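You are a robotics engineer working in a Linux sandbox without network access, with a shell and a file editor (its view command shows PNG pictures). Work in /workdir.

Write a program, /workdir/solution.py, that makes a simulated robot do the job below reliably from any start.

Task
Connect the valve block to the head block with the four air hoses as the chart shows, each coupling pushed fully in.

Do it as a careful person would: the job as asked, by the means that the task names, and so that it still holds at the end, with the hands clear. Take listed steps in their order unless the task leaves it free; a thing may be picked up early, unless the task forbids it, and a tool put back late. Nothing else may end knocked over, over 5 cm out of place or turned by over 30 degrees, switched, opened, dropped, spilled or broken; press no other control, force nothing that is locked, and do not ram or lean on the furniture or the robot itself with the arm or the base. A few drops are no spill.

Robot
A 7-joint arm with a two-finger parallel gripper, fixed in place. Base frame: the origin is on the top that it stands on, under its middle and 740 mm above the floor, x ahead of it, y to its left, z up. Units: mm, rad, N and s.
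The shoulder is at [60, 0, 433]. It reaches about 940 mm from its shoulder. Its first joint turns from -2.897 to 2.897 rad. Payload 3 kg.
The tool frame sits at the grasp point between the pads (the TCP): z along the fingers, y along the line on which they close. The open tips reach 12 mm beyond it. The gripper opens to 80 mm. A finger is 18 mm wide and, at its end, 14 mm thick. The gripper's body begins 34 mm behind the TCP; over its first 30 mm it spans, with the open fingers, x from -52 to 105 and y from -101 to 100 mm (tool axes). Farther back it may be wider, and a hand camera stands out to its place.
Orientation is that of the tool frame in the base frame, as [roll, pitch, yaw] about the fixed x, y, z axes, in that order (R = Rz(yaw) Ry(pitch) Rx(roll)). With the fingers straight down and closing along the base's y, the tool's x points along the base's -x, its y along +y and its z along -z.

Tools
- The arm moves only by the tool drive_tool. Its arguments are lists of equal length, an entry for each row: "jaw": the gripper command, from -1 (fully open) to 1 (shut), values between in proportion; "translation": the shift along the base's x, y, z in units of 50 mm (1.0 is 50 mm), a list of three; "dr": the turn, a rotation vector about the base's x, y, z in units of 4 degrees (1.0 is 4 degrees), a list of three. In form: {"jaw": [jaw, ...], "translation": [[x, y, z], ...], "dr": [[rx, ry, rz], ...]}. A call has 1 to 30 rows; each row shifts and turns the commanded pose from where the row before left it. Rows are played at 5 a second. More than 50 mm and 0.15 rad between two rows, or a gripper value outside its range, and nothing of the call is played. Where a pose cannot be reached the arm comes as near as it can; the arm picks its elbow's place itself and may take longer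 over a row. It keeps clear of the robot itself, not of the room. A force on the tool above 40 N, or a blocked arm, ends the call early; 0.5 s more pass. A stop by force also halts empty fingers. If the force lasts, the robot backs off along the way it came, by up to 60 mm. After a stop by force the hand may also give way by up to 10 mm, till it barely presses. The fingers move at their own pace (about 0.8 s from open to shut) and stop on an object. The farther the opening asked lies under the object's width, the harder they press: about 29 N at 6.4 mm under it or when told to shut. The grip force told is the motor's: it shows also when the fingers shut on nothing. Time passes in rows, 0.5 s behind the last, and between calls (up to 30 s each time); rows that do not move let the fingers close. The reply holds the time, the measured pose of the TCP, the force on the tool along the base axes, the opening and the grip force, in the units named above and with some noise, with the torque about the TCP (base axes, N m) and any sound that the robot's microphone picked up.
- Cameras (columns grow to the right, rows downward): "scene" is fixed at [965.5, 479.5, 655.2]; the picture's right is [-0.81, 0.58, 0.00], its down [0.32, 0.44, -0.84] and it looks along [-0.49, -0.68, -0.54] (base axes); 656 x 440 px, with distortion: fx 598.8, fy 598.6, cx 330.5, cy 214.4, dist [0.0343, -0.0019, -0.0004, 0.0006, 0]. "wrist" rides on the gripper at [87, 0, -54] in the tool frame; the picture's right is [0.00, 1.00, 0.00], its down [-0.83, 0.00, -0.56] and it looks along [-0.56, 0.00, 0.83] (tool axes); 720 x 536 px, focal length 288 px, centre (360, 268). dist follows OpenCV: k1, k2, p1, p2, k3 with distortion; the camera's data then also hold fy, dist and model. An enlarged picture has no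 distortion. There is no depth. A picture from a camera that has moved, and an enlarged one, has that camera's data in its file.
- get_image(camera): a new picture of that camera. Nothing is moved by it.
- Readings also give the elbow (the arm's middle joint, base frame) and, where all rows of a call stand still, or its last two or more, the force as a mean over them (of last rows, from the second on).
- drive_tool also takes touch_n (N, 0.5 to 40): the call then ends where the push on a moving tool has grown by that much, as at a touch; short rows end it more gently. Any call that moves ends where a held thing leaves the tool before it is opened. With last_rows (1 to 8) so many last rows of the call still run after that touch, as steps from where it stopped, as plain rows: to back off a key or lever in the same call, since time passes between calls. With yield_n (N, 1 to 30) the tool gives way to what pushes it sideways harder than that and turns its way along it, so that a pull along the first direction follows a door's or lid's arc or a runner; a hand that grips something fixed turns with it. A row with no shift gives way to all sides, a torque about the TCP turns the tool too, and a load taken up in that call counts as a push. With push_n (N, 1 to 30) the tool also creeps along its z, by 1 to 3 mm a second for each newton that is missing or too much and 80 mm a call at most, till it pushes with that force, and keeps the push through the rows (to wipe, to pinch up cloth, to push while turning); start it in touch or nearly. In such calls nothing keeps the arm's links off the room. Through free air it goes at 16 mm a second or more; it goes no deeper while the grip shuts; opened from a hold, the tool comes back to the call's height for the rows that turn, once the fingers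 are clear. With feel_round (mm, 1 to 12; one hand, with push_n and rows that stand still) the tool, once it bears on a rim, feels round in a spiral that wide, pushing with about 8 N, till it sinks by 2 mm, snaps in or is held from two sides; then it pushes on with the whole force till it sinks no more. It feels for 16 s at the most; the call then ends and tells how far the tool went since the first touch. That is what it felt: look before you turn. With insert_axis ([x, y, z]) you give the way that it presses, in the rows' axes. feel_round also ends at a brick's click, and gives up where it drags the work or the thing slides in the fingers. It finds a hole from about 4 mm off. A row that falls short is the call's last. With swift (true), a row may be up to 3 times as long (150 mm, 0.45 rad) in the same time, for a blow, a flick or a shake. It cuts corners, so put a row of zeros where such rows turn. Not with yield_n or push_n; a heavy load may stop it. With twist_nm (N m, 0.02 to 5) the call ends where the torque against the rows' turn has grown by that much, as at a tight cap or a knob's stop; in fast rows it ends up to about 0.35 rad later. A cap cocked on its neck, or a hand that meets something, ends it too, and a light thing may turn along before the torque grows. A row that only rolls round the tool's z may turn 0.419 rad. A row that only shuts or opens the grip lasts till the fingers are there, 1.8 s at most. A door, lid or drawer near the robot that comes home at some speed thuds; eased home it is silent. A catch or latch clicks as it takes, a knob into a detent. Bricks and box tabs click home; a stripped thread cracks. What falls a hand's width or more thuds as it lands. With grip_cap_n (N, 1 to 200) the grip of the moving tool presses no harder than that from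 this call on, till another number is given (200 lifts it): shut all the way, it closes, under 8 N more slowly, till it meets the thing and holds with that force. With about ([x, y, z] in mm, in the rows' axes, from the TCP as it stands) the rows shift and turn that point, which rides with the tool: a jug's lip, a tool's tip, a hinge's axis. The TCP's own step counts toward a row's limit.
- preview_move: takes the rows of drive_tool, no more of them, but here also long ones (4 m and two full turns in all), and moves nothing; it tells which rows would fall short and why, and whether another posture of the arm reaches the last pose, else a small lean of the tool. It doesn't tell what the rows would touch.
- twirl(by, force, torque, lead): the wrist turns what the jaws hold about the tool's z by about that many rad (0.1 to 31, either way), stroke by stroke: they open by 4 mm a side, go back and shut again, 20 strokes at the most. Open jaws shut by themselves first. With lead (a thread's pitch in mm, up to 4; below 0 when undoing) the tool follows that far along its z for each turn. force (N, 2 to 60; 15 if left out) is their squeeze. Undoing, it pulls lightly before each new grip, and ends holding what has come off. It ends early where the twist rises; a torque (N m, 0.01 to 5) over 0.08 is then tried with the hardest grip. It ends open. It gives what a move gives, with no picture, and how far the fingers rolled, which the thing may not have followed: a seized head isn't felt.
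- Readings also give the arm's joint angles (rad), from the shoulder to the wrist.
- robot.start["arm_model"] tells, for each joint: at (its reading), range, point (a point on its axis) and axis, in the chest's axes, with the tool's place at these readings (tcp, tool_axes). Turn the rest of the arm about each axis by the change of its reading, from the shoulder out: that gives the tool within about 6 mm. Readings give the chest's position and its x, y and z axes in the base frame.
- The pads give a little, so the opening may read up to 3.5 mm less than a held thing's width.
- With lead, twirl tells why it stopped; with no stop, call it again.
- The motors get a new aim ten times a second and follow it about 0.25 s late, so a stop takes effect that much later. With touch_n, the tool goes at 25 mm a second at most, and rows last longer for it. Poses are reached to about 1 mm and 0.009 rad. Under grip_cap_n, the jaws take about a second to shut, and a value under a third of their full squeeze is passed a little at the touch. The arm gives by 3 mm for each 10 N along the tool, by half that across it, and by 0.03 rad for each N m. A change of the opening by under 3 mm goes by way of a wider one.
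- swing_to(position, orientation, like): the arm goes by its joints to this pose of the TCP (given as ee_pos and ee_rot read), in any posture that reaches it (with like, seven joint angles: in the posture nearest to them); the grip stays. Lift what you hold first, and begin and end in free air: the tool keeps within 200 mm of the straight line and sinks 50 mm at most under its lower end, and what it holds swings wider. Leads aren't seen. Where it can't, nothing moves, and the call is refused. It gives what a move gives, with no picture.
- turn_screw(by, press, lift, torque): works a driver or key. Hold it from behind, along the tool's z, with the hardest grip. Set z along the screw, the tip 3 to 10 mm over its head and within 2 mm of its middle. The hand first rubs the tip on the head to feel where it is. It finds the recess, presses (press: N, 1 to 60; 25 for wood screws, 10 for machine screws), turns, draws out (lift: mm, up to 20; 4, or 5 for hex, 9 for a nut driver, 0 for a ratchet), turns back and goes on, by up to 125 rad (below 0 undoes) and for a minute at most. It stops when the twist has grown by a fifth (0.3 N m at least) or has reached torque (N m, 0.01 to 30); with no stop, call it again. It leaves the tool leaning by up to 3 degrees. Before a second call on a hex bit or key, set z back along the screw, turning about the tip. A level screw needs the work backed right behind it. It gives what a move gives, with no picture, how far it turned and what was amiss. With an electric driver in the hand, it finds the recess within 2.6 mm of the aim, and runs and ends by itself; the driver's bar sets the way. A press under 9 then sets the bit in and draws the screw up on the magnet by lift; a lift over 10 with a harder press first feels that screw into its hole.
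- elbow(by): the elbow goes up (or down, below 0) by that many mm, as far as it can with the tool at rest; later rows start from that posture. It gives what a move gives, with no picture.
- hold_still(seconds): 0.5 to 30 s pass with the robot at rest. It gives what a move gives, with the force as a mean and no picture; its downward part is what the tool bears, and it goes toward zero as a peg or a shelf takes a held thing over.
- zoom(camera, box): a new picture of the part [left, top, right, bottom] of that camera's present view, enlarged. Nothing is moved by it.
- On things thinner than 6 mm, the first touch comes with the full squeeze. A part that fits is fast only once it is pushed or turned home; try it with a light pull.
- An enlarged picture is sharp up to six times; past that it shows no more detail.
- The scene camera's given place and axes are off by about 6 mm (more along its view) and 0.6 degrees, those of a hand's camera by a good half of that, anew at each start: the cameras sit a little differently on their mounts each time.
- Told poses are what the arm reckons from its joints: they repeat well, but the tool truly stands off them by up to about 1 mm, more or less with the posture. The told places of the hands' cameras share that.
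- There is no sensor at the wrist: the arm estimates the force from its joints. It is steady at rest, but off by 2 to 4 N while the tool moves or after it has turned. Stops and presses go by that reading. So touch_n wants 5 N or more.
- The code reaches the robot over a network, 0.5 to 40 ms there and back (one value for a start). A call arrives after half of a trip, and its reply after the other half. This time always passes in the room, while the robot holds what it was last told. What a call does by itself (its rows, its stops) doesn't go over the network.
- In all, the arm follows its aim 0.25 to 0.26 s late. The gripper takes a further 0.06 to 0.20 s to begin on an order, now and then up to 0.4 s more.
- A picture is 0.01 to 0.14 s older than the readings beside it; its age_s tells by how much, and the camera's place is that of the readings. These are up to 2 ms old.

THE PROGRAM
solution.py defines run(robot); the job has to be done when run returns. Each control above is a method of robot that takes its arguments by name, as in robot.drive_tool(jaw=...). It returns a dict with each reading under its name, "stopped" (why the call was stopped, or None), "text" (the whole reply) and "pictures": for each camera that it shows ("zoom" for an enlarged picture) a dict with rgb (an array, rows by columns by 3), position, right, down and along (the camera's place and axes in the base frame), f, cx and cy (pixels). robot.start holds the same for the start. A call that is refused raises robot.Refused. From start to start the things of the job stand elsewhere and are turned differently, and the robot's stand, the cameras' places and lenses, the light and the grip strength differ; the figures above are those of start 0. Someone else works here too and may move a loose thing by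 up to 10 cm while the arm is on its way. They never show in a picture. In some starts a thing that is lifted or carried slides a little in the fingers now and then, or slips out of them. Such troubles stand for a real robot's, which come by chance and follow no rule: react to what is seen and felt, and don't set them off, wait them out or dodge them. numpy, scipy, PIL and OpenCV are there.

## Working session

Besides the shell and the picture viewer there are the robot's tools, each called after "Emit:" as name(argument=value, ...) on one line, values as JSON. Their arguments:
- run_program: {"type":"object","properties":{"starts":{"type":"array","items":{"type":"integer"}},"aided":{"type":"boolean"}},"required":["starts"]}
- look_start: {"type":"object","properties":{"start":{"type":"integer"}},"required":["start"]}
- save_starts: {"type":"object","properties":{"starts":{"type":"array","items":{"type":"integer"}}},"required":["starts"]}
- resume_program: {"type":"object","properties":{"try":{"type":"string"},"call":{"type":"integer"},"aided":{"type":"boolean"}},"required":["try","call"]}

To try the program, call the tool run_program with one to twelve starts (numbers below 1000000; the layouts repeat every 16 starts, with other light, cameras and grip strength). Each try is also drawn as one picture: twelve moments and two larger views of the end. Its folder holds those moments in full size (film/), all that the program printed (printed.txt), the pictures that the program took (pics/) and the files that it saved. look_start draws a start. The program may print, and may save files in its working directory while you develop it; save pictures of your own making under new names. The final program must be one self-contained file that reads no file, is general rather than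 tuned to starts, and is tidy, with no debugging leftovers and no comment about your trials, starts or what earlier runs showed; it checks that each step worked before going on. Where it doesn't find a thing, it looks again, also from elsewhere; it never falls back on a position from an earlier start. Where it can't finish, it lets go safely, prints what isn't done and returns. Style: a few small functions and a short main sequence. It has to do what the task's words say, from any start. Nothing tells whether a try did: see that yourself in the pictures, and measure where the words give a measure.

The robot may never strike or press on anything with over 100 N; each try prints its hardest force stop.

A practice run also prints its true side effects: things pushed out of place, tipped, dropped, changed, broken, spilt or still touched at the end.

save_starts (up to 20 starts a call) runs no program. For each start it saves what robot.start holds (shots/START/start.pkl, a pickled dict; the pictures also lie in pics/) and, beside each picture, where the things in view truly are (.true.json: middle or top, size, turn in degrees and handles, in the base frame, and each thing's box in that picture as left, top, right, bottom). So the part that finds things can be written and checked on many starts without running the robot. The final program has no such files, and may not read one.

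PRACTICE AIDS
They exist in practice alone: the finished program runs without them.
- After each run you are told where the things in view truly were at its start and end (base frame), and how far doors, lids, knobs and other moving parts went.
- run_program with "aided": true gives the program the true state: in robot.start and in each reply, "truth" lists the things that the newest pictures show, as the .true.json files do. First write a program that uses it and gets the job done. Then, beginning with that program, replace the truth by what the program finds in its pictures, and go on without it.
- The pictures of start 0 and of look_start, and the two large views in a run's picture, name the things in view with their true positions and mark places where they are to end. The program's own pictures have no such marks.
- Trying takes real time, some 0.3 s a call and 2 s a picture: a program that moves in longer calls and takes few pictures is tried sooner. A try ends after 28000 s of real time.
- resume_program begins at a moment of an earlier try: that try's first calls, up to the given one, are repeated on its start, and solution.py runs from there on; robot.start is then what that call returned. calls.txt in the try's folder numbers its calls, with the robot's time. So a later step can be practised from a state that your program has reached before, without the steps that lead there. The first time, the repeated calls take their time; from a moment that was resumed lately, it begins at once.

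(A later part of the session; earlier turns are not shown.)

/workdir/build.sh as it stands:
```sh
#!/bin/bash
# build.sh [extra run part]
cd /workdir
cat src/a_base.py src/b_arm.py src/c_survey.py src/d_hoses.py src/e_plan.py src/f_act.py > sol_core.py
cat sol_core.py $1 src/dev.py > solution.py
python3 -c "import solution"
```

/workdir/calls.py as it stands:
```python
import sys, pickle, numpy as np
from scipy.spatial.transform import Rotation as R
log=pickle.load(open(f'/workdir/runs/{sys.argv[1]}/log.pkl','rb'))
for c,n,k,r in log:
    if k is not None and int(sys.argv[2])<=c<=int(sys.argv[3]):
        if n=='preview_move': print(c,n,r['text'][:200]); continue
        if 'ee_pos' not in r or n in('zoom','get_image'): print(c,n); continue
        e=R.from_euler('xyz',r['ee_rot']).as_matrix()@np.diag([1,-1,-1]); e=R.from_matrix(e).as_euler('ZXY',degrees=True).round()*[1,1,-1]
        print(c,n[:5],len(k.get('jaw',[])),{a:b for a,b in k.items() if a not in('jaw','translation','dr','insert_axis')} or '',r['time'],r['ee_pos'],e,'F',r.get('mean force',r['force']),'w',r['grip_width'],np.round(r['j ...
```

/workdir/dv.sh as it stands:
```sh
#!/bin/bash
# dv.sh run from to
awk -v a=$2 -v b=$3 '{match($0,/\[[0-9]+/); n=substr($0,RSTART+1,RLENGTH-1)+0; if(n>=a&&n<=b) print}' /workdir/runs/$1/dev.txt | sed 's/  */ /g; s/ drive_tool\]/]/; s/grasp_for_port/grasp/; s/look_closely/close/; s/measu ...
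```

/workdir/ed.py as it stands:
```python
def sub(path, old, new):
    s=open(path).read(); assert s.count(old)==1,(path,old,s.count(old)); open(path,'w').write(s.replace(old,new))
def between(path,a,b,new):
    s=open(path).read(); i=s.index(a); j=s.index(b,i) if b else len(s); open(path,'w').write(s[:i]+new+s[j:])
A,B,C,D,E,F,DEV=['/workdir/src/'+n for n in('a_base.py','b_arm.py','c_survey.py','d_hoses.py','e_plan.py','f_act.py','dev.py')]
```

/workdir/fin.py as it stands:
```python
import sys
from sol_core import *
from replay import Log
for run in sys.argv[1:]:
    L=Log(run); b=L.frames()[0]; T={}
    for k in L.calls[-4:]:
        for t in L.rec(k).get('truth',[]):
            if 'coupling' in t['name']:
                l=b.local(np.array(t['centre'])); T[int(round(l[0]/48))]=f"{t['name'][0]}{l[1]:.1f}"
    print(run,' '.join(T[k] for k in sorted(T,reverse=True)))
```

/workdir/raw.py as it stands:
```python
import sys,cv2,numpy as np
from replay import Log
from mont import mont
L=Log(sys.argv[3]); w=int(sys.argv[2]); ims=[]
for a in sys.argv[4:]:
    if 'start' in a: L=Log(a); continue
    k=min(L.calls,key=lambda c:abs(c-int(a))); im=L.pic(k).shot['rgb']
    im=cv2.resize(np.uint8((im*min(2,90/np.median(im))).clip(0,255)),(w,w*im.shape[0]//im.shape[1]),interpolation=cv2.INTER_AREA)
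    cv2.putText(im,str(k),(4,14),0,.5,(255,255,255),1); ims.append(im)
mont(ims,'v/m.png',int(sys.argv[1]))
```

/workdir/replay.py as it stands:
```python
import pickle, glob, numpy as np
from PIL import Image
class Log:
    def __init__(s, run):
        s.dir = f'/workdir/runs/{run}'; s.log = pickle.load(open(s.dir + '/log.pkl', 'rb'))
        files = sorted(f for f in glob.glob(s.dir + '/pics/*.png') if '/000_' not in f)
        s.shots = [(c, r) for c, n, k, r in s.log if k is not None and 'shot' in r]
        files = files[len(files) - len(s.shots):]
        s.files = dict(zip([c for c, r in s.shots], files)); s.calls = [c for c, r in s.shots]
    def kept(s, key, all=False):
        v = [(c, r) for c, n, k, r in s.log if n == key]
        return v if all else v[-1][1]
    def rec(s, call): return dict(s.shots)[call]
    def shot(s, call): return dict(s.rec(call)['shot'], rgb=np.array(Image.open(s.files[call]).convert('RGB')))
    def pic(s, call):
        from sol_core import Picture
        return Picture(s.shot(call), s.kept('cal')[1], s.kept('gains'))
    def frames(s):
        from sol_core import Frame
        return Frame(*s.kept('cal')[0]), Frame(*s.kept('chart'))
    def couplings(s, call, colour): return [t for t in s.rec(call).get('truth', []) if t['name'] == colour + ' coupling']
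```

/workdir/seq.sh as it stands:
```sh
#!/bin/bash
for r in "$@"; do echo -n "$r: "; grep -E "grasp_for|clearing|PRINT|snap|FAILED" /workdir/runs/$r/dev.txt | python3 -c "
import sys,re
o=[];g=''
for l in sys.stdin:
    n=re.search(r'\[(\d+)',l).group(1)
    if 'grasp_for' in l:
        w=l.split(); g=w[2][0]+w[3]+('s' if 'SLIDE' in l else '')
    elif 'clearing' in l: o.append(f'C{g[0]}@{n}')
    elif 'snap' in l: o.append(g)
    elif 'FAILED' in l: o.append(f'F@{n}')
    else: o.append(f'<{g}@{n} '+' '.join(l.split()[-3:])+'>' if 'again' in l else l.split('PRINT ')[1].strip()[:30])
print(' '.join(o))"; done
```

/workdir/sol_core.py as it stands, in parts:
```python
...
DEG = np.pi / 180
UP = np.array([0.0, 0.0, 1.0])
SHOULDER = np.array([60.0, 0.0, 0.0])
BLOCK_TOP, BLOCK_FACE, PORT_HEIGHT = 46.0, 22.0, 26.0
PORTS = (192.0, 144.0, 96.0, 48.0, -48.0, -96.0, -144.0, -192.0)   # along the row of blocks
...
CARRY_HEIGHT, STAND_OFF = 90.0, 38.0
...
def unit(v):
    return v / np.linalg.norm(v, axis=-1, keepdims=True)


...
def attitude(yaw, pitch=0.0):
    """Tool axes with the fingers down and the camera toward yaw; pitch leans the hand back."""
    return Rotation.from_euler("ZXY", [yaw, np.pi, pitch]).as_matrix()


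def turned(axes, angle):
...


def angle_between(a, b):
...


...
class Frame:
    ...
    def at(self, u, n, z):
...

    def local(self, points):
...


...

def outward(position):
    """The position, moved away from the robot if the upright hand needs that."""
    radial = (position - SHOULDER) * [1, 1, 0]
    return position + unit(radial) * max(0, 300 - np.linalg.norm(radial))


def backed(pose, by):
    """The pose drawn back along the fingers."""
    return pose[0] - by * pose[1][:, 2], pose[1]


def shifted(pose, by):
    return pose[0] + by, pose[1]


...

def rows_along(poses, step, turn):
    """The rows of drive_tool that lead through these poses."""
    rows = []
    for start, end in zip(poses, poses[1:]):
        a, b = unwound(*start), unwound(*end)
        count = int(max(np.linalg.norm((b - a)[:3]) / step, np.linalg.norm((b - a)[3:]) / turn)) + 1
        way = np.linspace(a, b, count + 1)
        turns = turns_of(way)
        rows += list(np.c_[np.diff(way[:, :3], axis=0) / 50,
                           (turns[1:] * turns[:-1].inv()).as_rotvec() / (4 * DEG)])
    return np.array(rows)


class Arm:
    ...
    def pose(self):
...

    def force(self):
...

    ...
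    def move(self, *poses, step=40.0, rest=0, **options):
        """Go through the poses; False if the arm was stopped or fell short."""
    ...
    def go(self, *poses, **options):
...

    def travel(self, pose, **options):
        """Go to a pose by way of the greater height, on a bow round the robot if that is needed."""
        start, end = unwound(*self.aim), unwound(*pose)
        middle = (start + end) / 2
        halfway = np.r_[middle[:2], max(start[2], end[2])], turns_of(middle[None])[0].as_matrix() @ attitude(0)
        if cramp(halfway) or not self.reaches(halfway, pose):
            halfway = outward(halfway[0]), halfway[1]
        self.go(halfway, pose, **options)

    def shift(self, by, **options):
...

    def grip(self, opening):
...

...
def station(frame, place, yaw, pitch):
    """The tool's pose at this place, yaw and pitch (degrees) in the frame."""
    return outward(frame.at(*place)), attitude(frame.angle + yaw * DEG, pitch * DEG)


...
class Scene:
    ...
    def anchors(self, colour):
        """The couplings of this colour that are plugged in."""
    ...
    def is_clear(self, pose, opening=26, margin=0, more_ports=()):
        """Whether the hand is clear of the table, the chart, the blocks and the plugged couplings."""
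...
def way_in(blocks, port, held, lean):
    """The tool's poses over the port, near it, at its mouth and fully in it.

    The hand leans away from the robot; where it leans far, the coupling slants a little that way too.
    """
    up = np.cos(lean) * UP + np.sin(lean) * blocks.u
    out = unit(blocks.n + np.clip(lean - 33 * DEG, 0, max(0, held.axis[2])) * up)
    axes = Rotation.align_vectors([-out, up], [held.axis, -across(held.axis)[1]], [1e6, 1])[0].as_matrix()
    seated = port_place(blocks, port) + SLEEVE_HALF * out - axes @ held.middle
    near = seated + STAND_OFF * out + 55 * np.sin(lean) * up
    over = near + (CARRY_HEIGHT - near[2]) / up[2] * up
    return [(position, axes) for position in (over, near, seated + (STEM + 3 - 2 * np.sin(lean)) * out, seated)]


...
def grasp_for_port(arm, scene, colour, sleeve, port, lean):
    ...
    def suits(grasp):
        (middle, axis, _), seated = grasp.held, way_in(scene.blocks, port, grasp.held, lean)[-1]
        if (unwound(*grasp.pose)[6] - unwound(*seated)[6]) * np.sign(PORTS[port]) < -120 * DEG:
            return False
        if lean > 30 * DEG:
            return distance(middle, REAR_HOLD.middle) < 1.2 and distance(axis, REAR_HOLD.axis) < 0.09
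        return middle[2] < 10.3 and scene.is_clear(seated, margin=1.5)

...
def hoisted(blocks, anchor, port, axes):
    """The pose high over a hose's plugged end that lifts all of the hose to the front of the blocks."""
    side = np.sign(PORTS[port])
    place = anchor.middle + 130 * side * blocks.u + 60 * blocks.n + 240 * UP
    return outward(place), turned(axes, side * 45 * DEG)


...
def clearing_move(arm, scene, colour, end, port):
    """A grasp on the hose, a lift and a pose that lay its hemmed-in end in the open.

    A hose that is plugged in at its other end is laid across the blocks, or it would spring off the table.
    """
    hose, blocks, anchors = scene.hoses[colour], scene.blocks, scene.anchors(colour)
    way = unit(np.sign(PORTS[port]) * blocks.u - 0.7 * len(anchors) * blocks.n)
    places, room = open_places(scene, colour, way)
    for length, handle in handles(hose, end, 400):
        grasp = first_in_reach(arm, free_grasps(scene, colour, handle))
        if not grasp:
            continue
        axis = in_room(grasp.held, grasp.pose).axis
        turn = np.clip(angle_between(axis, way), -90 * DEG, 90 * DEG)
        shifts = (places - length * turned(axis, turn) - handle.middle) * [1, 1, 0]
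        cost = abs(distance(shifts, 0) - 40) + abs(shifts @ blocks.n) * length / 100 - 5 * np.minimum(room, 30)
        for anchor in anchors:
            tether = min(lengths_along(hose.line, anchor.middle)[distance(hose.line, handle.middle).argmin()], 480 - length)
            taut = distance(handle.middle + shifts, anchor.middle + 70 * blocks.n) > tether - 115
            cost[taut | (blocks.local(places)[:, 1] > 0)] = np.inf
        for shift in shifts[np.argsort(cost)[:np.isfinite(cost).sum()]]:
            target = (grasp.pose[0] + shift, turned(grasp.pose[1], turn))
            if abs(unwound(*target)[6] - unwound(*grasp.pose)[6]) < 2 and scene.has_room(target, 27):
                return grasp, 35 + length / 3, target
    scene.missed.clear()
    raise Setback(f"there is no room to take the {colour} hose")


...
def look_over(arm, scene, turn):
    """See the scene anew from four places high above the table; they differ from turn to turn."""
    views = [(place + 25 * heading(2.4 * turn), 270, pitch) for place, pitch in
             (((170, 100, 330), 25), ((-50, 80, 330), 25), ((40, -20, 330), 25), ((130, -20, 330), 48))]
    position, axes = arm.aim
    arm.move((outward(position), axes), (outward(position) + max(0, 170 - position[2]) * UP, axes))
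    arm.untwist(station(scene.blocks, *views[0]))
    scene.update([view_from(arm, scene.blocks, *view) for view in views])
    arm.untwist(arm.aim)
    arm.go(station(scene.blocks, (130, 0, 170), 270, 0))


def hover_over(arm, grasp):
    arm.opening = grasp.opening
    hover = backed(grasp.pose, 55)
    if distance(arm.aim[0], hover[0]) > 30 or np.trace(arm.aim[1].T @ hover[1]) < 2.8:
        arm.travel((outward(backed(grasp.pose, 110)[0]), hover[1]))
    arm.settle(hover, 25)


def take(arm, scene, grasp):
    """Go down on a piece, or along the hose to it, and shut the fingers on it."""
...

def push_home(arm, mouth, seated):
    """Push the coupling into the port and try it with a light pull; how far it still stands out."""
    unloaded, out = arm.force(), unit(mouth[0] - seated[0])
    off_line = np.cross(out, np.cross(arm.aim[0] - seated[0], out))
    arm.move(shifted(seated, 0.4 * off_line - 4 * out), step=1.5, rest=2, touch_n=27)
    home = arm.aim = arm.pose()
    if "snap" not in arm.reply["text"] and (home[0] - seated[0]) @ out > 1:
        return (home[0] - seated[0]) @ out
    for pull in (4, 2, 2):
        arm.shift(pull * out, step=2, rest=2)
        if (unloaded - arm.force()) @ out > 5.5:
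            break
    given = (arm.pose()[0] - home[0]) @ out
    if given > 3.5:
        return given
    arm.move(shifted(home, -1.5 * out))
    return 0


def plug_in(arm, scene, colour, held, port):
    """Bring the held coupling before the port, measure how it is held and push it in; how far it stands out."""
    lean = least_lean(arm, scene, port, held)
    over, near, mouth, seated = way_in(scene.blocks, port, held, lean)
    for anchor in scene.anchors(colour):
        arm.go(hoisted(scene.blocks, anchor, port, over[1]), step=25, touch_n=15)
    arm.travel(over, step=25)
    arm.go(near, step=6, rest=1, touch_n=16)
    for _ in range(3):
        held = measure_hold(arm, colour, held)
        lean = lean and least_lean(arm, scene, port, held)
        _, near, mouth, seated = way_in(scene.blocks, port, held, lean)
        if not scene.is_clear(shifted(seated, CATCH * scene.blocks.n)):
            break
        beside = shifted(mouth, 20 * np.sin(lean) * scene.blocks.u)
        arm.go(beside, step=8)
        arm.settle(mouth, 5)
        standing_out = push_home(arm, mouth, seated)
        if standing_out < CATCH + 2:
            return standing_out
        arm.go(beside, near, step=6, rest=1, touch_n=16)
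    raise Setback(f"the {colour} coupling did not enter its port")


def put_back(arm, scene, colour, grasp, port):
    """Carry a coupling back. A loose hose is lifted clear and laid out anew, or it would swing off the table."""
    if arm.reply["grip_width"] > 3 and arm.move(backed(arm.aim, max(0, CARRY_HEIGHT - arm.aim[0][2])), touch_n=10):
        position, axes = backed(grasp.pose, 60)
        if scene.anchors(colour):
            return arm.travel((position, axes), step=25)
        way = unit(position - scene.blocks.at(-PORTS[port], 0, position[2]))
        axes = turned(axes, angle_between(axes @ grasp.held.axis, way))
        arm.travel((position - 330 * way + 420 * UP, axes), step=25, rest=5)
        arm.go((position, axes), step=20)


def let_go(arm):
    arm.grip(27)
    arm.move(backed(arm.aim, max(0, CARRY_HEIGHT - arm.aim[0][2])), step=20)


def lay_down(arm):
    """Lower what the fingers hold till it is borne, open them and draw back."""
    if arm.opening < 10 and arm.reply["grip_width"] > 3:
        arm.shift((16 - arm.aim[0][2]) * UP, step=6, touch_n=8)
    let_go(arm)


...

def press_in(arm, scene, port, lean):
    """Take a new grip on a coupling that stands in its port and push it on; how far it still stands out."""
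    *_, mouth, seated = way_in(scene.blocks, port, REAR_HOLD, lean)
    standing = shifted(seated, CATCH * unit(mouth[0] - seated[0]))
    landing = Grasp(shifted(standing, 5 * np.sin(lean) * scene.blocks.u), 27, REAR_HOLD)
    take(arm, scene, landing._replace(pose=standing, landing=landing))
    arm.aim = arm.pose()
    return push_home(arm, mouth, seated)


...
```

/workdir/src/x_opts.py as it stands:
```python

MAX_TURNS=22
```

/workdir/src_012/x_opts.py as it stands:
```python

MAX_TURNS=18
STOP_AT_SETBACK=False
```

View /workdir/v/m.png

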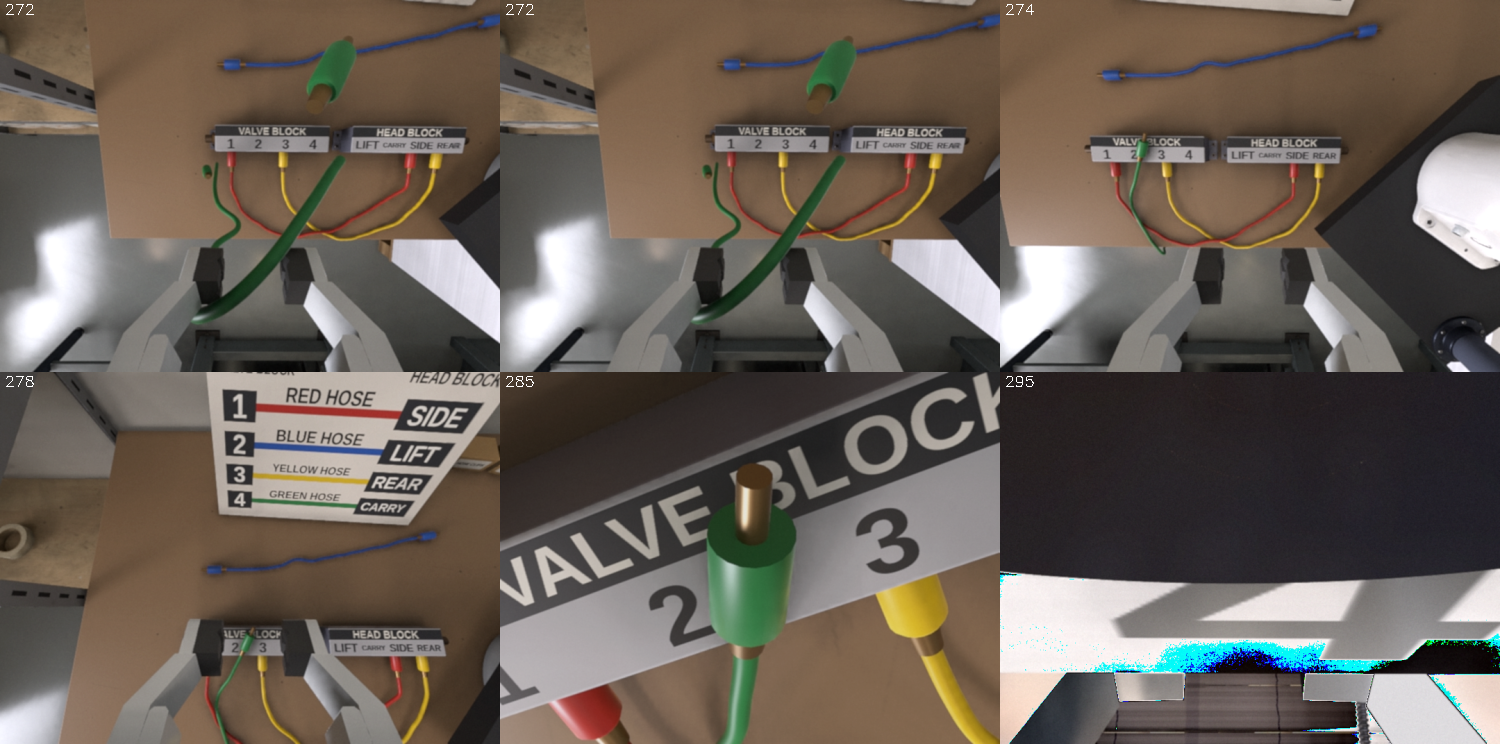

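```bash
cd /workdir && grep -c thud runs/01[236]*/dev.txt runs/030*/dev.txt | grep -v ":0"; python3 - <<'E'
from ed import *
between(B,'def outward(','def backed(','')
sub(B,'''def rows_along(''','''def outward(pose):
    """The pose, moved away from the robot as far as the hand and the wrist need at any height."""
    radial = unit((pose[0] - SHOULDER) * [1, 1, 0])
    nearest = min((point - SHOULDER) @ radial for point in (pose[0], backed(pose, 220)[0]))
    return shifted(pose, max(0, 305 - nearest) * radial)


def rows_along(''')
sub(B,"halfway = outward(halfway[0]), halfway[1]","halfway = outward(halfway)")
sub(C,"return outward(frame.at(*place)), attitude(frame.angle + yaw * DEG, pitch * DEG)","return outward((frame.at(*place), attitude(frame.angle + yaw * DEG, pitch * DEG)))")
sub(E,"return outward(place), turned(axes, side * 45 * DEG)","return outward((place, turned(axes, side * 45 * DEG)))")
sub(E,"+ 55 * np.sin(lean) * up","+ (12 + 37 * np.sin(lean)) * up")
sub(E,"(middle, axis, _), seated = grasp.held, way_in(scene.blocks, port, grasp.held, lean)[-1]","(middle, axis, _), (*_, mouth, seated) = grasp.held, way_in(scene.blocks, port, grasp.held, lean)")
sub(E,"and scene.is_clear(seated, margin=1.5)","and scene.is_clear(mouth, margin=1.5) and scene.is_clear(seated, margin=1.5)")
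sub(E,'''                return grasp, 35 + length / 3, target
''','''                astride = np.any(blocks.local(hose.line)[:, 1] * blocks.local(target[0])[1] < 0)
                return grasp, 35 + length / 3, target, BLOCK_TOP if astride else 16
''')
sub(E,'''"""A grasp on the hose, a lift and a pose that lay its hemmed-in end in the open.''','''"""A grasp on the hose, a lift, a pose and a height to let go at that lay its hemmed-in end in the open.''')
sub(F,'''    position, axes = arm.aim
    arm.move((outward(position), axes), (outward(position) + max(0, 170 - position[2]) * UP, axes))
''','''    arm.move(outward(arm.aim), shifted(outward(arm.aim), max(0, 170 - arm.aim[0][2]) * UP))
''')
sub(F,"arm.travel((outward(backed(grasp.pose, 110)[0]), hover[1]))","arm.travel(outward(backed(grasp.pose, 110)))")
between(F,'def push_home(','def plug_in(','''def push_home(arm, mouth, seated):
    """Push the coupling into the port and try it with a light pull; how far it still stands out."""
    unloaded, out = arm.force(), unit(mouth[0] - seated[0])
    off_line = np.cross(out, np.cross(arm.aim[0] - seated[0], out))
    arm.move(shifted(seated, off_line / 4 - 9 * out), step=1.5, rest=2, touch_n=25)
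    home = arm.aim = arm.pose()
    if "snap" not in arm.reply["text"] and (home[0] - seated[0]) @ out > 1:
        return (home[0] - seated[0]) @ out
    for _ in range(8):
        arm.shift(2 * out, rest=2)
        given = (arm.pose()[0] - home[0]) @ out
        if given > 3.5:
            return given
        if (unloaded - arm.force()) @ out > 5:
            break
    arm.move(shifted(home, -1.5 * out))
    return 0


''')
sub(F,"arm.go(hoisted(scene.blocks, anchor, port, over[1]), step=25, touch_n=15)","arm.travel(hoisted(scene.blocks, anchor, port, over[1]), step=25, touch_n=15)")
between(F,'def put_back(','def press_in(','''def rise(arm, blocks):
    """Draw the hand back to the carrying height, but not toward the blocks' face."""
    back = -arm.aim[1][:, 2]
    back = back - min(0, back @ blocks.n) * blocks.n
    return arm.shift(max(0, CARRY_HEIGHT - arm.aim[0][2]) / back[2] * back, touch_n=15)


def put_back(arm, scene, colour, grasp, port):
    """Carry a coupling back. A loose hose is lifted clear and laid out anew, or it would swing off the table."""
    position, axes = grasp.pose
    if arm.reply["grip_width"] < 3 or not rise(arm, scene.blocks):
        return
    if scene.anchors(colour):
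        arm.travel(backed(grasp.pose, 60), step=25)
    else:
        way = unit(position - scene.blocks.at(-PORTS[port], 0, position[2]))
        axes = turned(axes, angle_between(axes @ grasp.held.axis, way))
        arm.travel(outward((position - 330 * way + 480 * UP, axes)), step=25, rest=5)
        arm.go(backed((position, axes), 60), step=20)
    arm.move((position + 4 * UP, axes), step=6, touch_n=8)


def let_go(arm, blocks):
    arm.grip(27)
    rise(arm, blocks)
    arm.grip(80)


def lay_down(arm, blocks, height=BLOCK_TOP):
    """Lower what the fingers hold to this height or till it is borne, and let it go."""
    if arm.opening < 10 and arm.reply["grip_width"] > 3:
        arm.shift(min(0, height - arm.aim[0][2]) * UP, step=6, touch_n=8)
    let_go(arm, blocks)


def bring_into_open(arm, scene, colour, end, port):
    grasp, lift, target, height = clearing_move(arm, scene, colour, end, port)
    take(arm, scene, grasp)
    arm.move(backed(grasp.pose, lift), backed(target, lift), step=10, touch_n=12)
    lay_down(arm, scene.blocks, height)


''')
sub(F,"    let_go(arm)\n    if standing_out","    let_go(arm, blocks)\n    if standing_out")
sub(F,"            lay_down(arm)\n","            lay_down(arm, blocks)\n")
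E
./build.sh src/x_opts.py; grep -n "outward" sol_core.py; python3 raw.py 2 500 030_start14 31 37
```

```text
runs/013_start4/dev.txt:1
runs/013_start6/dev.txt:4
runs/013_start8/dev.txt:3
runs/016_start3/dev.txt:1
runs/030_start14/dev.txt:1
runs/030_start15/dev.txt:1
174:def outward(pose):
249:            halfway = outward(halfway)
262:        joints, outward_angle = self.reply["joint angles"], bearing(pose[0] - SHOULDER)
264:            plain = [outward_angle, 0.3, 0, 2.1, 0, 1, np.pi + outward_angle - unwound(*pose)[6]]
320:    return outward((frame.at(*place), attitude(frame.angle + yaw * DEG, pitch * DEG)))
780:    return outward((place, turned(axes, side * 45 * DEG)))
831:    arm.move(outward(arm.aim), shifted(outward(arm.aim), max(0, 170 - arm.aim[0][2]) * UP))
842:        arm.travel(outward(backed(grasp.pose, 110)))
941:        arm.travel(outward((position - 330 * way + 480 * UP, axes)), step=25, rest=5)
```

View /workdir/v/m.png

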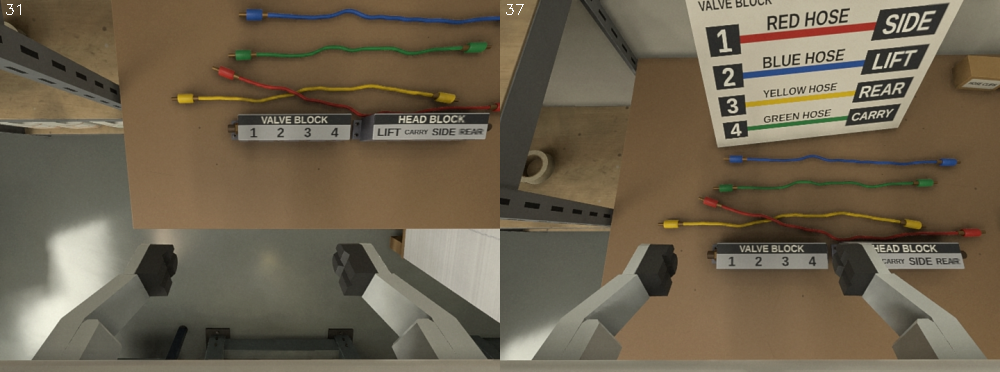

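```bash
cd /workdir && python3 - <<'E'
from ed import *
sub(F,'''    rise(arm, blocks)
    arm.grip(80)
''','''    if rise(arm, blocks):
        arm.grip(80)
''')
E
./build.sh src/x_opts.py
```

```text
(no output)
```

Emit:
run_program(starts=[31,32,33,34,21,23,27], aided=true)

```text
start 31: the program ran to its end; ended at 678 s after 473 calls; force stops 2, the hardest at 40 N; side effects: none; picture: runs/031_start31/film.png
truly, at the start (base frame, mm): red hose middle [466.0, 175.0, 6.0]; red coupling middle [657.0, 363.0, 8.0], turned 130.0 degrees; red coupling middle [274.0, -10.0, 12.0], turned 137.0 degrees; blue hose middle [486.0, 75.0, 4.0]; blue coupling middle [646.0, 245.0, 8.0], turned 137.0 degrees; blue coupling middle [324.0, -94.0, 8.0], turned 137.0 degrees; yellow hose middle [376.0, 171.0, 4.0]; yellow coupling middle [566.0, 333.0, 8.0], turned 131.0 degrees; yellow coupling middle [188.0, 9.0, 8.0], turned 131.0 degrees; green hose middle [380.0, 71.0, 8.0]; green coupling middle [574.0, 142.0, 9.0], turned 88.0 degrees; green coupling middle [207.0, -52.0, 9.0], turned 120.0 degrees; hose chart middle [591.0, -21.0, 133.0], turned -138.0 degrees
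truly, at the end (base frame, mm): red hose middle [280.0, 364.0, 11.0]; red coupling middle [477.0, 402.0, 26.0], turned 45.0 degrees; red coupling middle [240.0, 165.0, 26.0], turned -135.0 degrees; blue hose middle [291.0, 382.0, 17.0]; blue coupling middle [443.0, 368.0, 26.0], turned 45.0 degrees; blue coupling middle [307.0, 233.0, 26.0], turned -135.0 degrees; yellow hose middle [227.0, 311.0, 15.0]; yellow coupling middle [409.0, 334.0, 26.0], turned -134.0 degrees; yellow coupling middle [206.0, 131.0, 26.0], turned 45.0 degrees; green hose middle [261.0, 338.0, 19.0]; green coupling middle [376.0, 301.0, 26.0], turned -136.0 degrees; green coupling middle [274.0, 199.0, 26.0], turned 45.0 degrees; hose chart middle [591.0, -23.0, 133.0], turned -138.0 degrees
[274] Trying again: a pose is out of reach
[377] Trying again: stopped in row 14: the force on the tool passed its limit at 40 N (the readings are from after the stop); the commanded pose is now the measured one
[473] All four hoses are connected.

start 32: the program ran to its end; ended at 639 s after 400 calls; force stops 0; side effects: none; picture: runs/031_start32/film.png
truly, at the start (base frame, mm): red hose middle [468.0, -189.0, 4.0]; red coupling middle [736.0, -179.0, 8.0], turned 92.0 degrees; red coupling middle [199.0, -196.0, 8.0], turned 92.0 degrees; blue hose middle [540.0, -284.0, 4.0]; blue coupling middle [774.0, -296.0, 8.0], turned 87.0 degrees; blue coupling middle [307.0, -269.0, 8.0], turned 87.0 degrees; yellow hose middle [435.0, -147.0, 4.0]; yellow coupling middle [684.0, -139.0, 8.0], turned 92.0 degrees; yellow coupling middle [186.0, -155.0, 8.0], turned 92.0 degrees; green hose middle [418.0, -231.0, 4.0]; green coupling middle [632.0, -229.0, 8.0], turned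 90.0 degrees; green coupling middle [204.0, -229.0, 8.0], turned 90.0 degrees; hose chart middle [377.0, -429.0, 133.0], turned -174.0 degrees; pack of hose clips middle [35.0, -500.0, 20.0], turned 174.0 degrees; pack of ferrules middle [-75.0, -480.0, 20.0], turned 163.0 degrees
truly, at the end (base frame, mm): red hose middle [458.0, 61.0, 13.0]; red coupling middle [622.0, -53.0, 26.0], turned 0.0 degrees; red coupling middle [286.0, -52.0, 26.0], turned 180.0 degrees; blue hose middle [475.0, 65.0, 18.0]; blue coupling middle [574.0, -53.0, 26.0], turned 0.0 degrees; blue coupling middle [382.0, -53.0, 26.0], turned -180.0 degrees; yellow hose middle [389.0, 58.0, 11.0]; yellow coupling middle [526.0, -53.0, 26.0], turned 0.0 degrees; yellow coupling middle [238.0, -52.0, 26.0], turned 180.0 degrees; green hose middle [407.0, 58.0, 17.0]; green coupling middle [478.0, -53.0, 26.0], turned -1.0 degrees; green coupling middle [334.0, -52.0, 26.0], turned -179.0 degrees; hose chart middle [377.0, -429.0, 133.0], turned -174.0 degrees
[400] All four hoses are connected.

start 33: the program ran to its end; ended at 711 s after 453 calls; force stops 0; side effects: none; picture: runs/031_start33/film.png
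truly, at the start (base frame, mm): red hose middle [559.0, -159.0, 4.0]; red coupling middle [826.0, -132.0, 8.0], turned 95.0 degrees; red coupling middle [291.0, -185.0, 8.0], turned 96.0 degrees; blue hose middle [546.0, -268.0, 4.0]; blue coupling middle [780.0, -259.0, 8.0], turned 92.0 degrees; blue coupling middle [312.0, -274.0, 8.0], turned 92.0 degrees; yellow hose middle [448.0, -145.0, 6.0]; yellow coupling middle [695.0, -172.0, 9.0], turned 79.0 degrees; green hose middle [479.0, -228.0, 4.0]; green coupling middle [693.0, -226.0, 8.0], turned 90.0 degrees; green coupling middle [265.0, -226.0, 8.0], turned 90.0 degrees; hose chart middle [489.0, -419.0, 133.0], turned 175.0 degrees
truly, at the end (base frame, mm): red hose middle [509.0, 61.0, 12.0]; red coupling middle [672.0, -53.0, 26.0], turned 0.0 degrees; red coupling middle [336.0, -52.0, 26.0], turned -180.0 degrees; blue hose middle [530.0, 65.0, 22.0]; blue coupling middle [624.0, -53.0, 26.0], turned -178.0 degrees; blue coupling middle [432.0, -53.0, 26.0], turned 173.0 degrees; yellow hose middle [438.0, 58.0, 11.0]; yellow coupling middle [576.0, -53.0, 26.0], turned 0.0 degrees; yellow coupling middle [288.0, -52.0, 26.0], turned 180.0 degrees; green hose middle [456.0, 58.0, 16.0]; green coupling middle [528.0, -53.0, 26.0], turned -1.0 degrees; green coupling middle [384.0, -53.0, 26.0], turned -179.0 degrees; hose chart middle [489.0, -419.0, 133.0], turned 175.0 degrees
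[130] Trying again: a pose is out of reach
[231] Trying again: a pose is out of reach
[333] Trying again: a pose is out of reach
[453] All four hoses are connected.

start 34: the program ran to its end; ended at 640 s after 425 calls; force stops 0; side effects: none; picture: runs/031_start34/film.png
truly, at the start (base frame, mm): red hose middle [581.0, -146.0, 4.0]; red coupling middle [848.0, -111.0, 8.0], turned 97.0 degrees; red coupling middle [314.0, -180.0, 8.0], turned 97.0 degrees; blue hose middle [491.0, -269.0, 4.0]; blue coupling middle [725.0, -271.0, 8.0], turned 89.0 degrees; blue coupling middle [257.0, -266.0, 8.0], turned 89.0 degrees; yellow hose middle [423.0, -152.0, 6.0]; yellow coupling middle [666.0, -188.0, 9.0], turned 73.0 degrees; yellow coupling middle [174.0, -150.0, 8.0], turned 92.0 degrees; green hose middle [538.0, -223.0, 4.0]; green coupling middle [751.0, -211.0, 8.0], turned 92.0 degrees; green coupling middle [324.0, -230.0, 8.0], turned 93.0 degrees; hose chart middle [384.0, -410.0, 133.0], turned -173.0 degrees
truly, at the end (base frame, mm): red hose middle [510.0, 61.0, 13.0]; red coupling middle [672.0, -53.0, 26.0], turned 0.0 degrees; red coupling middle [336.0, -52.0, 26.0], turned -180.0 degrees; blue hose middle [523.0, 65.0, 18.0]; blue coupling middle [624.0, -53.0, 26.0], turned 0.0 degrees; blue coupling middle [432.0, -52.0, 26.0], turned -179.0 degrees; yellow hose middle [438.0, 59.0, 11.0]; yellow coupling middle [576.0, -53.0, 26.0], turned 0.0 degrees; yellow coupling middle [288.0, -52.0, 26.0], turned -180.0 degrees; green hose middle [456.0, 58.0, 16.0]; green coupling middle [528.0, -53.0, 26.0], turned 0.0 degrees; green coupling middle [384.0, -52.0, 26.0], turned -179.0 degrees; hose chart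 middle [384.0, -410.0, 133.0], turned -173.0 degrees
[136] Trying again: stopped in row 2: the held thing left the tool; the commanded pose is now the measured one
[312] Trying again: a pose is out of reach
[425] All four hoses are connected.

start 21: the program ran to its end; ended at 602 s after 404 calls; force stops 0; side effects: none; picture: runs/031_start21/film.png
truly, at the start (base frame, mm): red hose middle [604.0, -78.0, 4.0]; red coupling middle [872.0, -63.0, 8.0], turned 93.0 degrees; red coupling middle [335.0, -91.0, 8.0], turned 93.0 degrees; blue hose middle [536.0, -174.0, 4.0]; blue coupling middle [769.0, -193.0, 8.0], turned 85.0 degrees; blue coupling middle [303.0, -153.0, 8.0], turned 85.0 degrees; yellow hose middle [454.0, 100.0, 4.0]; yellow coupling middle [699.0, 60.0, 8.0], turned 85.0 degrees; yellow coupling middle [219.0, 176.0, 8.0], turned 63.0 degrees; green hose middle [414.0, -134.0, 4.0]; green coupling middle [628.0, -142.0, 8.0], turned 87.0 degrees; green coupling middle [200.0, -122.0, 8.0], turned 87.0 degrees; hose chart middle [410.0, -316.0, 133.0], turned 180.0 degrees
truly, at the end (base frame, mm): red hose middle [509.0, 161.0, 12.0]; red coupling middle [672.0, 47.0, 26.0], turned 0.0 degrees; red coupling middle [336.0, 47.0, 26.0], turned -180.0 degrees; blue hose middle [530.0, 166.0, 21.0]; blue coupling middle [624.0, 47.0, 26.0], turned -180.0 degrees; blue coupling middle [432.0, 47.0, 26.0], turned 0.0 degrees; yellow hose middle [434.0, 159.0, 12.0]; yellow coupling middle [576.0, 47.0, 26.0], turned 0.0 degrees; yellow coupling middle [288.0, 47.0, 26.0], turned 179.0 degrees; green hose middle [456.0, 158.0, 17.0]; green coupling middle [528.0, 47.0, 26.0], turned 0.0 degrees; green coupling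 middle [384.0, 47.0, 26.0], turned -180.0 degrees; hose chart middle [410.0, -316.0, 133.0], turned 180.0 degrees
[119] Trying again: a pose is out of reach
[404] All four hoses are connected.

start 23: the program ran to its end; ended at 562 s after 376 calls; force stops 0; side effects: none; picture: runs/031_start23/film.png
truly, at the start (base frame, mm): red hose middle [551.0, -154.0, 4.0]; red coupling middle [819.0, -178.0, 8.0], turned 87.0 degrees; red coupling middle [283.0, -129.0, 8.0], turned 90.0 degrees; blue hose middle [518.0, -223.0, 4.0]; blue coupling middle [750.0, -195.0, 8.0], turned 97.0 degrees; blue coupling middle [285.0, -250.0, 8.0], turned 97.0 degrees; yellow hose middle [534.0, 32.0, 4.0]; yellow coupling middle [781.0, 1.0, 8.0], turned 83.0 degrees; yellow coupling middle [287.0, 62.0, 8.0], turned 83.0 degrees; green hose middle [444.0, -149.0, 6.0]; green coupling middle [642.0, -77.0, 8.0], turned 117.0 degrees; green coupling middle [233.0, -170.0, 8.0], turned 88.0 degrees; hose chart middle [525.0, -390.0, 133.0], turned -175.0 degrees
truly, at the end (base frame, mm): red hose middle [506.0, 113.0, 16.0]; red coupling middle [672.0, -3.0, 26.0], turned 0.0 degrees; red coupling middle [336.0, -3.0, 26.0], turned 180.0 degrees; blue hose middle [525.0, 115.0, 20.0]; blue coupling middle [624.0, -3.0, 26.0], turned 0.0 degrees; blue coupling middle [432.0, -2.0, 26.0], turned -179.0 degrees; yellow hose middle [434.0, 109.0, 11.0]; yellow coupling middle [576.0, -3.0, 26.0], turned 0.0 degrees; yellow coupling middle [288.0, -3.0, 26.0], turned 180.0 degrees; green hose middle [457.0, 108.0, 14.0]; green coupling middle [528.0, -3.0, 26.0], turned 0.0 degrees; green coupling middle [384.0, -2.0, 26.0], turned -179.0 degrees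; hose chart middle [525.0, -390.0, 133.0], turned -175.0 degrees
[123] Trying again: a pose is out of reach
[376] All four hoses are connected.

start 27: the program ran to its end; ended at 693 s after 454 calls; force stops 0; side effects: none; picture: runs/031_start27/film.png
truly, at the start (base frame, mm): red hose middle [564.0, -156.0, 4.0]; red coupling middle [833.0, -132.0, 8.0], turned 97.0 degrees; red coupling middle [296.0, -174.0, 8.0], turned 96.0 degrees; blue hose middle [439.0, -232.0, 5.0]; blue coupling middle [667.0, -283.0, 8.0], turned 75.0 degrees; blue coupling middle [210.0, -180.0, 8.0], turned 75.0 degrees; yellow hose middle [526.0, -38.0, 4.0]; yellow coupling middle [773.0, -64.0, 8.0], turned 84.0 degrees; yellow coupling middle [278.0, -12.0, 8.0], turned 84.0 degrees; green hose middle [586.0, -269.0, 4.0]; green coupling middle [794.0, -219.0, 8.0], turned 102.0 degrees; green coupling middle [377.0, -316.0, 8.0], turned 103.0 degrees; hose chart middle [520.0, -457.0, 133.0], turned 177.0 degrees
truly, at the end (base frame, mm): red hose middle [509.0, 62.0, 12.0]; red coupling middle [672.0, -53.0, 26.0], turned 0.0 degrees; red coupling middle [336.0, -52.0, 26.0], turned -180.0 degrees; blue hose middle [530.0, 65.0, 17.0]; blue coupling middle [624.0, -52.0, 26.0], turned -1.0 degrees; blue coupling middle [432.0, -53.0, 26.0], turned -179.0 degrees; yellow hose middle [432.0, 57.0, 14.0]; yellow coupling middle [576.0, -53.0, 26.0], turned 0.0 degrees; yellow coupling middle [288.0, -52.0, 26.0], turned 179.0 degrees; green hose middle [457.0, 58.0, 20.0]; green coupling middle [528.0, -53.0, 26.0], turned 0.0 degrees; green coupling middle [384.0, -53.0, 26.0], turned -180.0 degrees; hose chart middle [520.0, -457.0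, 133.0], turned 177.0 degrees
[121] Trying again: a pose is out of reach
[158] Trying again: the red coupling has not latched yet
[259] Trying again: a pose is out of reach
[454] All four hoses are connected.
```

```bash
cd /workdir; cat > rep.sh <<'E'
#!/bin/bash
cd /workdir; R=$(ls runs | grep ^$1); ./seq.sh $R; python3 fin.py $R; grep -HE "its limit|thud|pop|left the tool" runs/$1*/dev.txt | grep -v PRINT | sed 's/runs.//; s/.dev.txt: */ /' | cut -c1-110
E
chmod +x rep.sh; ./rep.sh 031
```

```text
031_start21: y7 y2 <r6@119 out of reach> r6 r0 g5 g3 Cb@298 b4 b1 All four hoses are connected.
031_start23: y7 y2 <g5@123 out of reach> g5 g3s r6 r0 b4 b1 All four hoses are connected.
031_start27: y7 y2 <r6@121 out of reach> F@155 <r6@158 not latched yet> r6s r0 <b4@259 out of reach> b4 b1 Cg@355 g5 g3 All four hoses are connected.
031_start31: Cy@48 Cy@71 y7 y2 r6 r0 <g5@274 out of reach> g5 g3 <b4@377 the measured one> b4 b1 All four hoses are connected.
031_start32: Cy@51 y7 y2 r6s r0s g5 g3 b4 b1 All four hoses are connected.
031_start33: y7 y2s <r6@130 out of reach> r6 r0 <g5@231 out of reach> g5 g3 Cb@330 <b4@333 out of reach> Cb@348 b4 b1 All four hoses are connected.
031_start34: y7 y2 <r6@136 the measured one> r6 r0 g5 g3 Cb@309 <b4@312 out of reach> Cb@326 b4 b1 All four hoses are connected.
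031_start21 r33.2 b33.2 y33.2 g33.2 b33.2 g33.2 r33.2 y33.2
031_start23 r33.4 b33.3 y33.3 g33.3 b34.3 g34.3 r33.3 y33.3
031_start27 r34.2 b35.3 y34.3 g34.4 b34.6 g34.7 r35.8 y35.9
031_start31 r34.1 b34.1 y34.1 g34.0 b34.7 g34.0 r34.0 y33.9
031_start32 r33.7 b33.8 y33.8 g33.9 b34.0 g35.1 r35.1 y35.2
031_start33 r34.6 b34.5 y34.4 g34.3 b34.0 g33.9 r34.8 y34.6
031_start34 r33.3 b33.3 y33.3 g33.3 b34.3 g34.3 r34.4 y34.4
031_start31 [134 drive_tool] stopped in row 2: the force on the tool passed its limit at 40 N (the readings ar
031_start31 [377 drive_tool] stopped in row 14: the force on the tool passed its limit at 40 N (the readings a
031_start34 [136 drive_tool] stopped in row 2: the held thing left the tool
```

```bash
cd /workdir && for a in "21 119" "23 123" "27 259" "33 333" "31 274"; do set -- $a; python3 calls.py 031_start$1 $(($2-2)) $2 j | cut -c1-170; ./dv.sh 031_start$1 $(($2-4)) $2 160; echo; done; python3 calls.py 031_start31 131 137;  ./dv.sh 031_start31 120 137; python3 calls.py 031_start31 372 379 j;  ./dv.sh 031_start31 370 379; python3 calls.py 031_start34 131 137; ./dv.sh 031_start34 120 137;  ./dv.sh 031_start27 140 172;python3 calls.py 031_start27 150 158
```

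```text
117 preview_move every row is in reach
118 drive 12  164.4 [349.6, -102.3, 124.2] [-177.    0.    0.] F [-1.6, -6.7, 4.0] w 26.6 [-0.3   0.25 -0.02  2.94  0.05 -0.04 -0.42]
119 drive 4  165.7 [340.6, -99.3, 69.0] [-177.    0.    0.] F [-1.5, -5.1, 3.3] w 26.6 [-0.34  0.51  0.01  2.88  0.03 -0.25 -0.41]
[115] over: r -145,-104,10 h183 p-0, 392,-76,10 h3 p-0 | y | g 147,-155,9 h357 p0, -280,-134,10 h177 p0 | b 288,-205,10 h357 p4, -178,-166,9 h174 p4 chart [-68.
[116] grasp: red 6 [5. 4.4] -0.0 open 27
[119] PRINT Trying again: a pose is out of reach

121 preview_move every row is in reach
122 drive 14  168.3 [287.7, -211.1, 124.3] [177.   0.   7.] F [2.0, -1.3, -0.8] w 26.8 [-0.47  0.24 -0.25  2.89 -0.14  0.12 -0.52]
123 drive 5  169.8 [243.7, -177.6, 69.7] [177.   0.   7.] F [1.4, -0.8, -1.9] w 26.8 [-0.5   0.49 -0.22  2.95 -0.14 -0.19 -0.5 ]
[119] over: r 339,-142,9 h357 p4, -199,-92,9 h180 p0 | y | g -248,-132,10 h177 p4, 162,-41,8 h27 p0 | b -197,-213,9 h186 p4, 270,-157,10 h6 p0 chart [37. -257.]
[120] grasp: green 5 [4.5 6. ] 3.0 open 27
[123] PRINT Trying again: a pose is out of reach

257 preview_move every row is in reach
258 drive 16  384.6 [264.3, -234.6, 124.5] [165.   0.   7.] F [3.1, 2.8, -2.3] w 27.4 [-0.55  0.24 -0.26  2.88 -0.03  0.13 -0.5 ]
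259 drive 5  386.9 [221.9, -193.4, 69.0] [165.   0.   7.] F [0.4, 2.2, -0.8] w 27.4 [-0.65  0.48 -0.15  2.96 -0.02 -0.18 -0.5 ]
[255] over: r | y | g 314,-132,8 h12 p-0, -102,-228,14 h192 p4 | b 187,-195,10 h345 p-0, -270,-92,8 h165 p0 chart [45. -275.]
[256] grasp: blue 4 [4.1 7.5] 7.0 open 27
[259] PRINT Trying again: a pose is out of reach

331 preview_move every row is in reach
332 drive 22  507.3 [581.2, -282.2, 123.3] [119.   0.   1.] F [1.7, -3.9, -0.9] w 37.1 [-0.17  0.68 -0.3   2.    0.4   0.52  0.3 ]
333 drive 4  508.6 [580.4, -281.8, 68.2] [120.   0.   1.] F [0.6, -4.9, -1.5] w 37.1 [-0.22  0.81 -0.25  1.94  0.44  0.45  0.27]
[330] clearing_move: [104. -184. 13.] lift 125 to [25. -151. 13.]
[333] PRINT Trying again: a pose is out of reach

272 preview_move every row is in reach
273 drive 8  399.0 [352.7, 96.3, 138.2] [-100.   -0.    0.] F [0.8, 0.5, -2.3] w 27.4 [ 0.24  0.18  0.    2.95 -0.29  0.01 -0.88]
274 drive 5  400.5 [294.5, 74.6, 83.0] [-99.  -0.   0.] F [1.4, -0.2, -1.6] w 27.4 [ 0.47  0.47 -0.21  3.03 -0.26 -0.35 -0.88]
[270] over: r | y | g -169,-60,21 h216 p-20, 168,-105,12 h309 p-16 | b -264,-206,13 h183 p0, 198,-168,9 h357 p-0 chart [-22. -248.]
[271] grasp: green 5 [2.5 7.6] 20.0 open 27
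[274] PRINT Trying again: a pose is out of reach

131 drive 1  188.8 [202.7, 140.6, 33.7] [-44. -35.   0.] F [-18.5, 19.3, -1.7] w 14.8 
132 drive 1  190.2 [202.7, 140.6, 33.6] [-44. -35.   0.] F [-0.17, 0.03, -1.24] w 26.6 
133 drive 2 {'touch_n': 15} 191.9 [212.7, 146.5, 50.3] [-44. -36.   0.] F [-2.9, 1.2, 0.0] w 26.6 
134 drive 6  192.8 [221.7, 155.3, 50.0] [-44. -35.   0.] F [0.2, 0.6, 1.1] w 26.6 
135 drive 13  195.9 [410.9, 458.3, 329.9] [-45.  -0.  25.] F [1.0, 3.1, 0.0] w 26.6 
136 get_image
137 drive 7  197.8 [269.7, 287.9, 329.0] [-45.   0.  25.] F [0.3, 2.8, 0.1] w 26.6 
[120] least_lean: 7 35
 [125] heard: snap
 [133] stopped in row 1: touch
 [134] stopped in row 2: the force on the tool passed its limit at 40 N (the readings are from after the stop)
372 drive 5  530.6 [453.7, 303.5, 329.5] [-46.   0.  48.] F [-0.1, 1.2, -1.7] w 79.4 [ 0.76  0.1   0.15  2.31 -0.97  1.14 -0.82]
373 get_image
374 drive 7  534.4 [463.0, 328.0, 169.9] [-45.  -0.   1.] F [-0.1, -0.2, 1.0] w 79.4 [ 0.38  0.41  0.27  2.31 -0.28  0.45 -1.46]
375 preview_move every row is in reach
376 preview_move every row is in reach
377 drive 14  538.1 [356.2, -95.7, 126.6] [-133.   -0.    0.] F [2.0, -1.2, -1.8] w 26.6 [-0.3   0.24 -0.    2.94  0.01 -0.03 -1.14]
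378 drive 1  538.8 [356.4, -95.5, 126.8] [-133.   -0.    0.] F [1.89, -1.47, -1.87] w 26.6 [-0.3   0.24 -0.01  2.94  0.01 -0.03 -1.14]
379 drive 1 {'touch_n': 15} 539.5 [356.4, -95.4, 126.8] [-133.   -0.    0.] F [-0.01, 0.07, -0.14] w 26.6 [-0.3   0.24 -0.01  2.94  0.01 -0.03 -1.14]
[374] over: r | y | g | b -268,-208,9 h180 p4, 199,-169,8 h357 p-0 chart [-22. -248.]
[375] grasp: blue 4 [0.2 5.2] -4.0 open 27
 [377] stopped in row 14: the force on the tool passed its limit at 40 N (the readings are from after the stop)
[377] PRINT Trying again: stopped in row 14: the force on the tool passed its limit at 40 N (the readings are from after the stop); the commanded pose is now the measured one
131 drive 10 {'touch_n': 12} 183.5 [320.4, -178.6, 14.2] [-172.    0.   -0.] F [-1.1, -2.3, 0.0] w 27.5 
132 drive 1  184.4 [320.4, -178.6, 14.1] [-173.   -0.   -0.] F [-0.83, -1.99, 0.02] w 14.7 
133 drive 4  185.7 [320.3, -178.3, 68.9] [-173.   -0.   -0.] F [0.2, -1.1, -1.9] w 0.0 
134 preview_move every row is in reach
135 preview_move every row is in reach
136 drive 12  186.5 [320.0, -177.1, 69.2] [-173.   -0.   -0.] F [-1.4, -1.6, -0.1] w 0.0 
137 drive 1  187.6 [320.1, -177.1, 69.2] [-173.   -0.   -0.] F [-1.39, -1.67, 0.12] w 27.1 
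[122] over: r -166,-92,11 h186 p4, 369,-24,9 h9 p4 | y | g 271,-124,8 h3 p-0, -156,-142,10 h180 p4 | b 245,-184,8 h360 p0, -224,-178,9 h177 p4 chart [-106. -227.]
[123] grasp: red 6 [5.2 2.9] -4.0 open 27
[128] close: -164,-92,9 h187 p-0 q0.87 err [0. 1.3 0.7] 0 tilt 90
[129] grasp: red 6 [5. 5.4] 0.4 open 27
[134] least_lean: 6 6
 [136] stopped in row 2: the held thing left the tool
[136] PRINT Trying again: stopped in row 2: the held thing left the tool; the commanded pose is now the measured one
[141] close: -183,-87,8 h187 p-1 q0.87 err [0.7 -0.6 -0. ] 1 tilt 90
[142] grasp: red 6 [-14.6 5.2] -162.6 open 28
[152] hold: [-20.4 9.1] 176.6 q0.32 truth [-17.7 -1.7 5.1] tilt 91
 [155] stopped in row 13: touch
[155] push_home: FAILED 7.9
[158] PRINT Trying again: the red coupling has not latched yet
[172] over: r 266,-111,9 h354 p4, -205,109,14 h183 p-0 | y | g 314,-132,9 h12 p-0, -103,-229,9 h192 p4 | b 188,-195,10 h348 p4, -269,-92,9 h165 p0 chart [45. -275.]
150 drive 10  213.7 [336.9, -2.5, 90.5] [90.  0. 18.] F [1.3, -2.5, 1.0] w 14.8 
151 drive 9 {'touch_n': 16} 216.1 [336.6, -2.6, 48.2] [90.  0. 17.] F [-0.8, 0.3, 0.1] w 14.8 
152 zoom
153 drive 3  218.7 [336.8, -15.1, 34.4] [90. -0. -3.] F [-0.4, 1.3, 0.5] w 14.8 
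154 drive 2  219.6 [336.6, -15.1, 34.4] [90. -0. -3.] F [-0.64, 1.14, 1.02] w 14.8 
155 drive 20 {'touch_n': 25} 222.7 [336.6, -23.9, 34.2] [90. -0. -3.] F [-0.4, -0.7, -1.3] w 14.6 
156 drive 1  223.6 [336.6, -23.5, 34.7] [90. -0. -4.] F [-0.68, -0.45, -1.02] w 26.6 
157 drive 2 {'touch_n': 15} 226.4 [336.4, -20.5, 90.8] [90. -0. -4.] F [-0.7, -1.5, -1.7] w 26.6 
158 drive 1  227.5 [336.4, -20.5, 90.7] [90. -0. -4.] F [-0.43, -1.3, -1.22] w 79.8 
```

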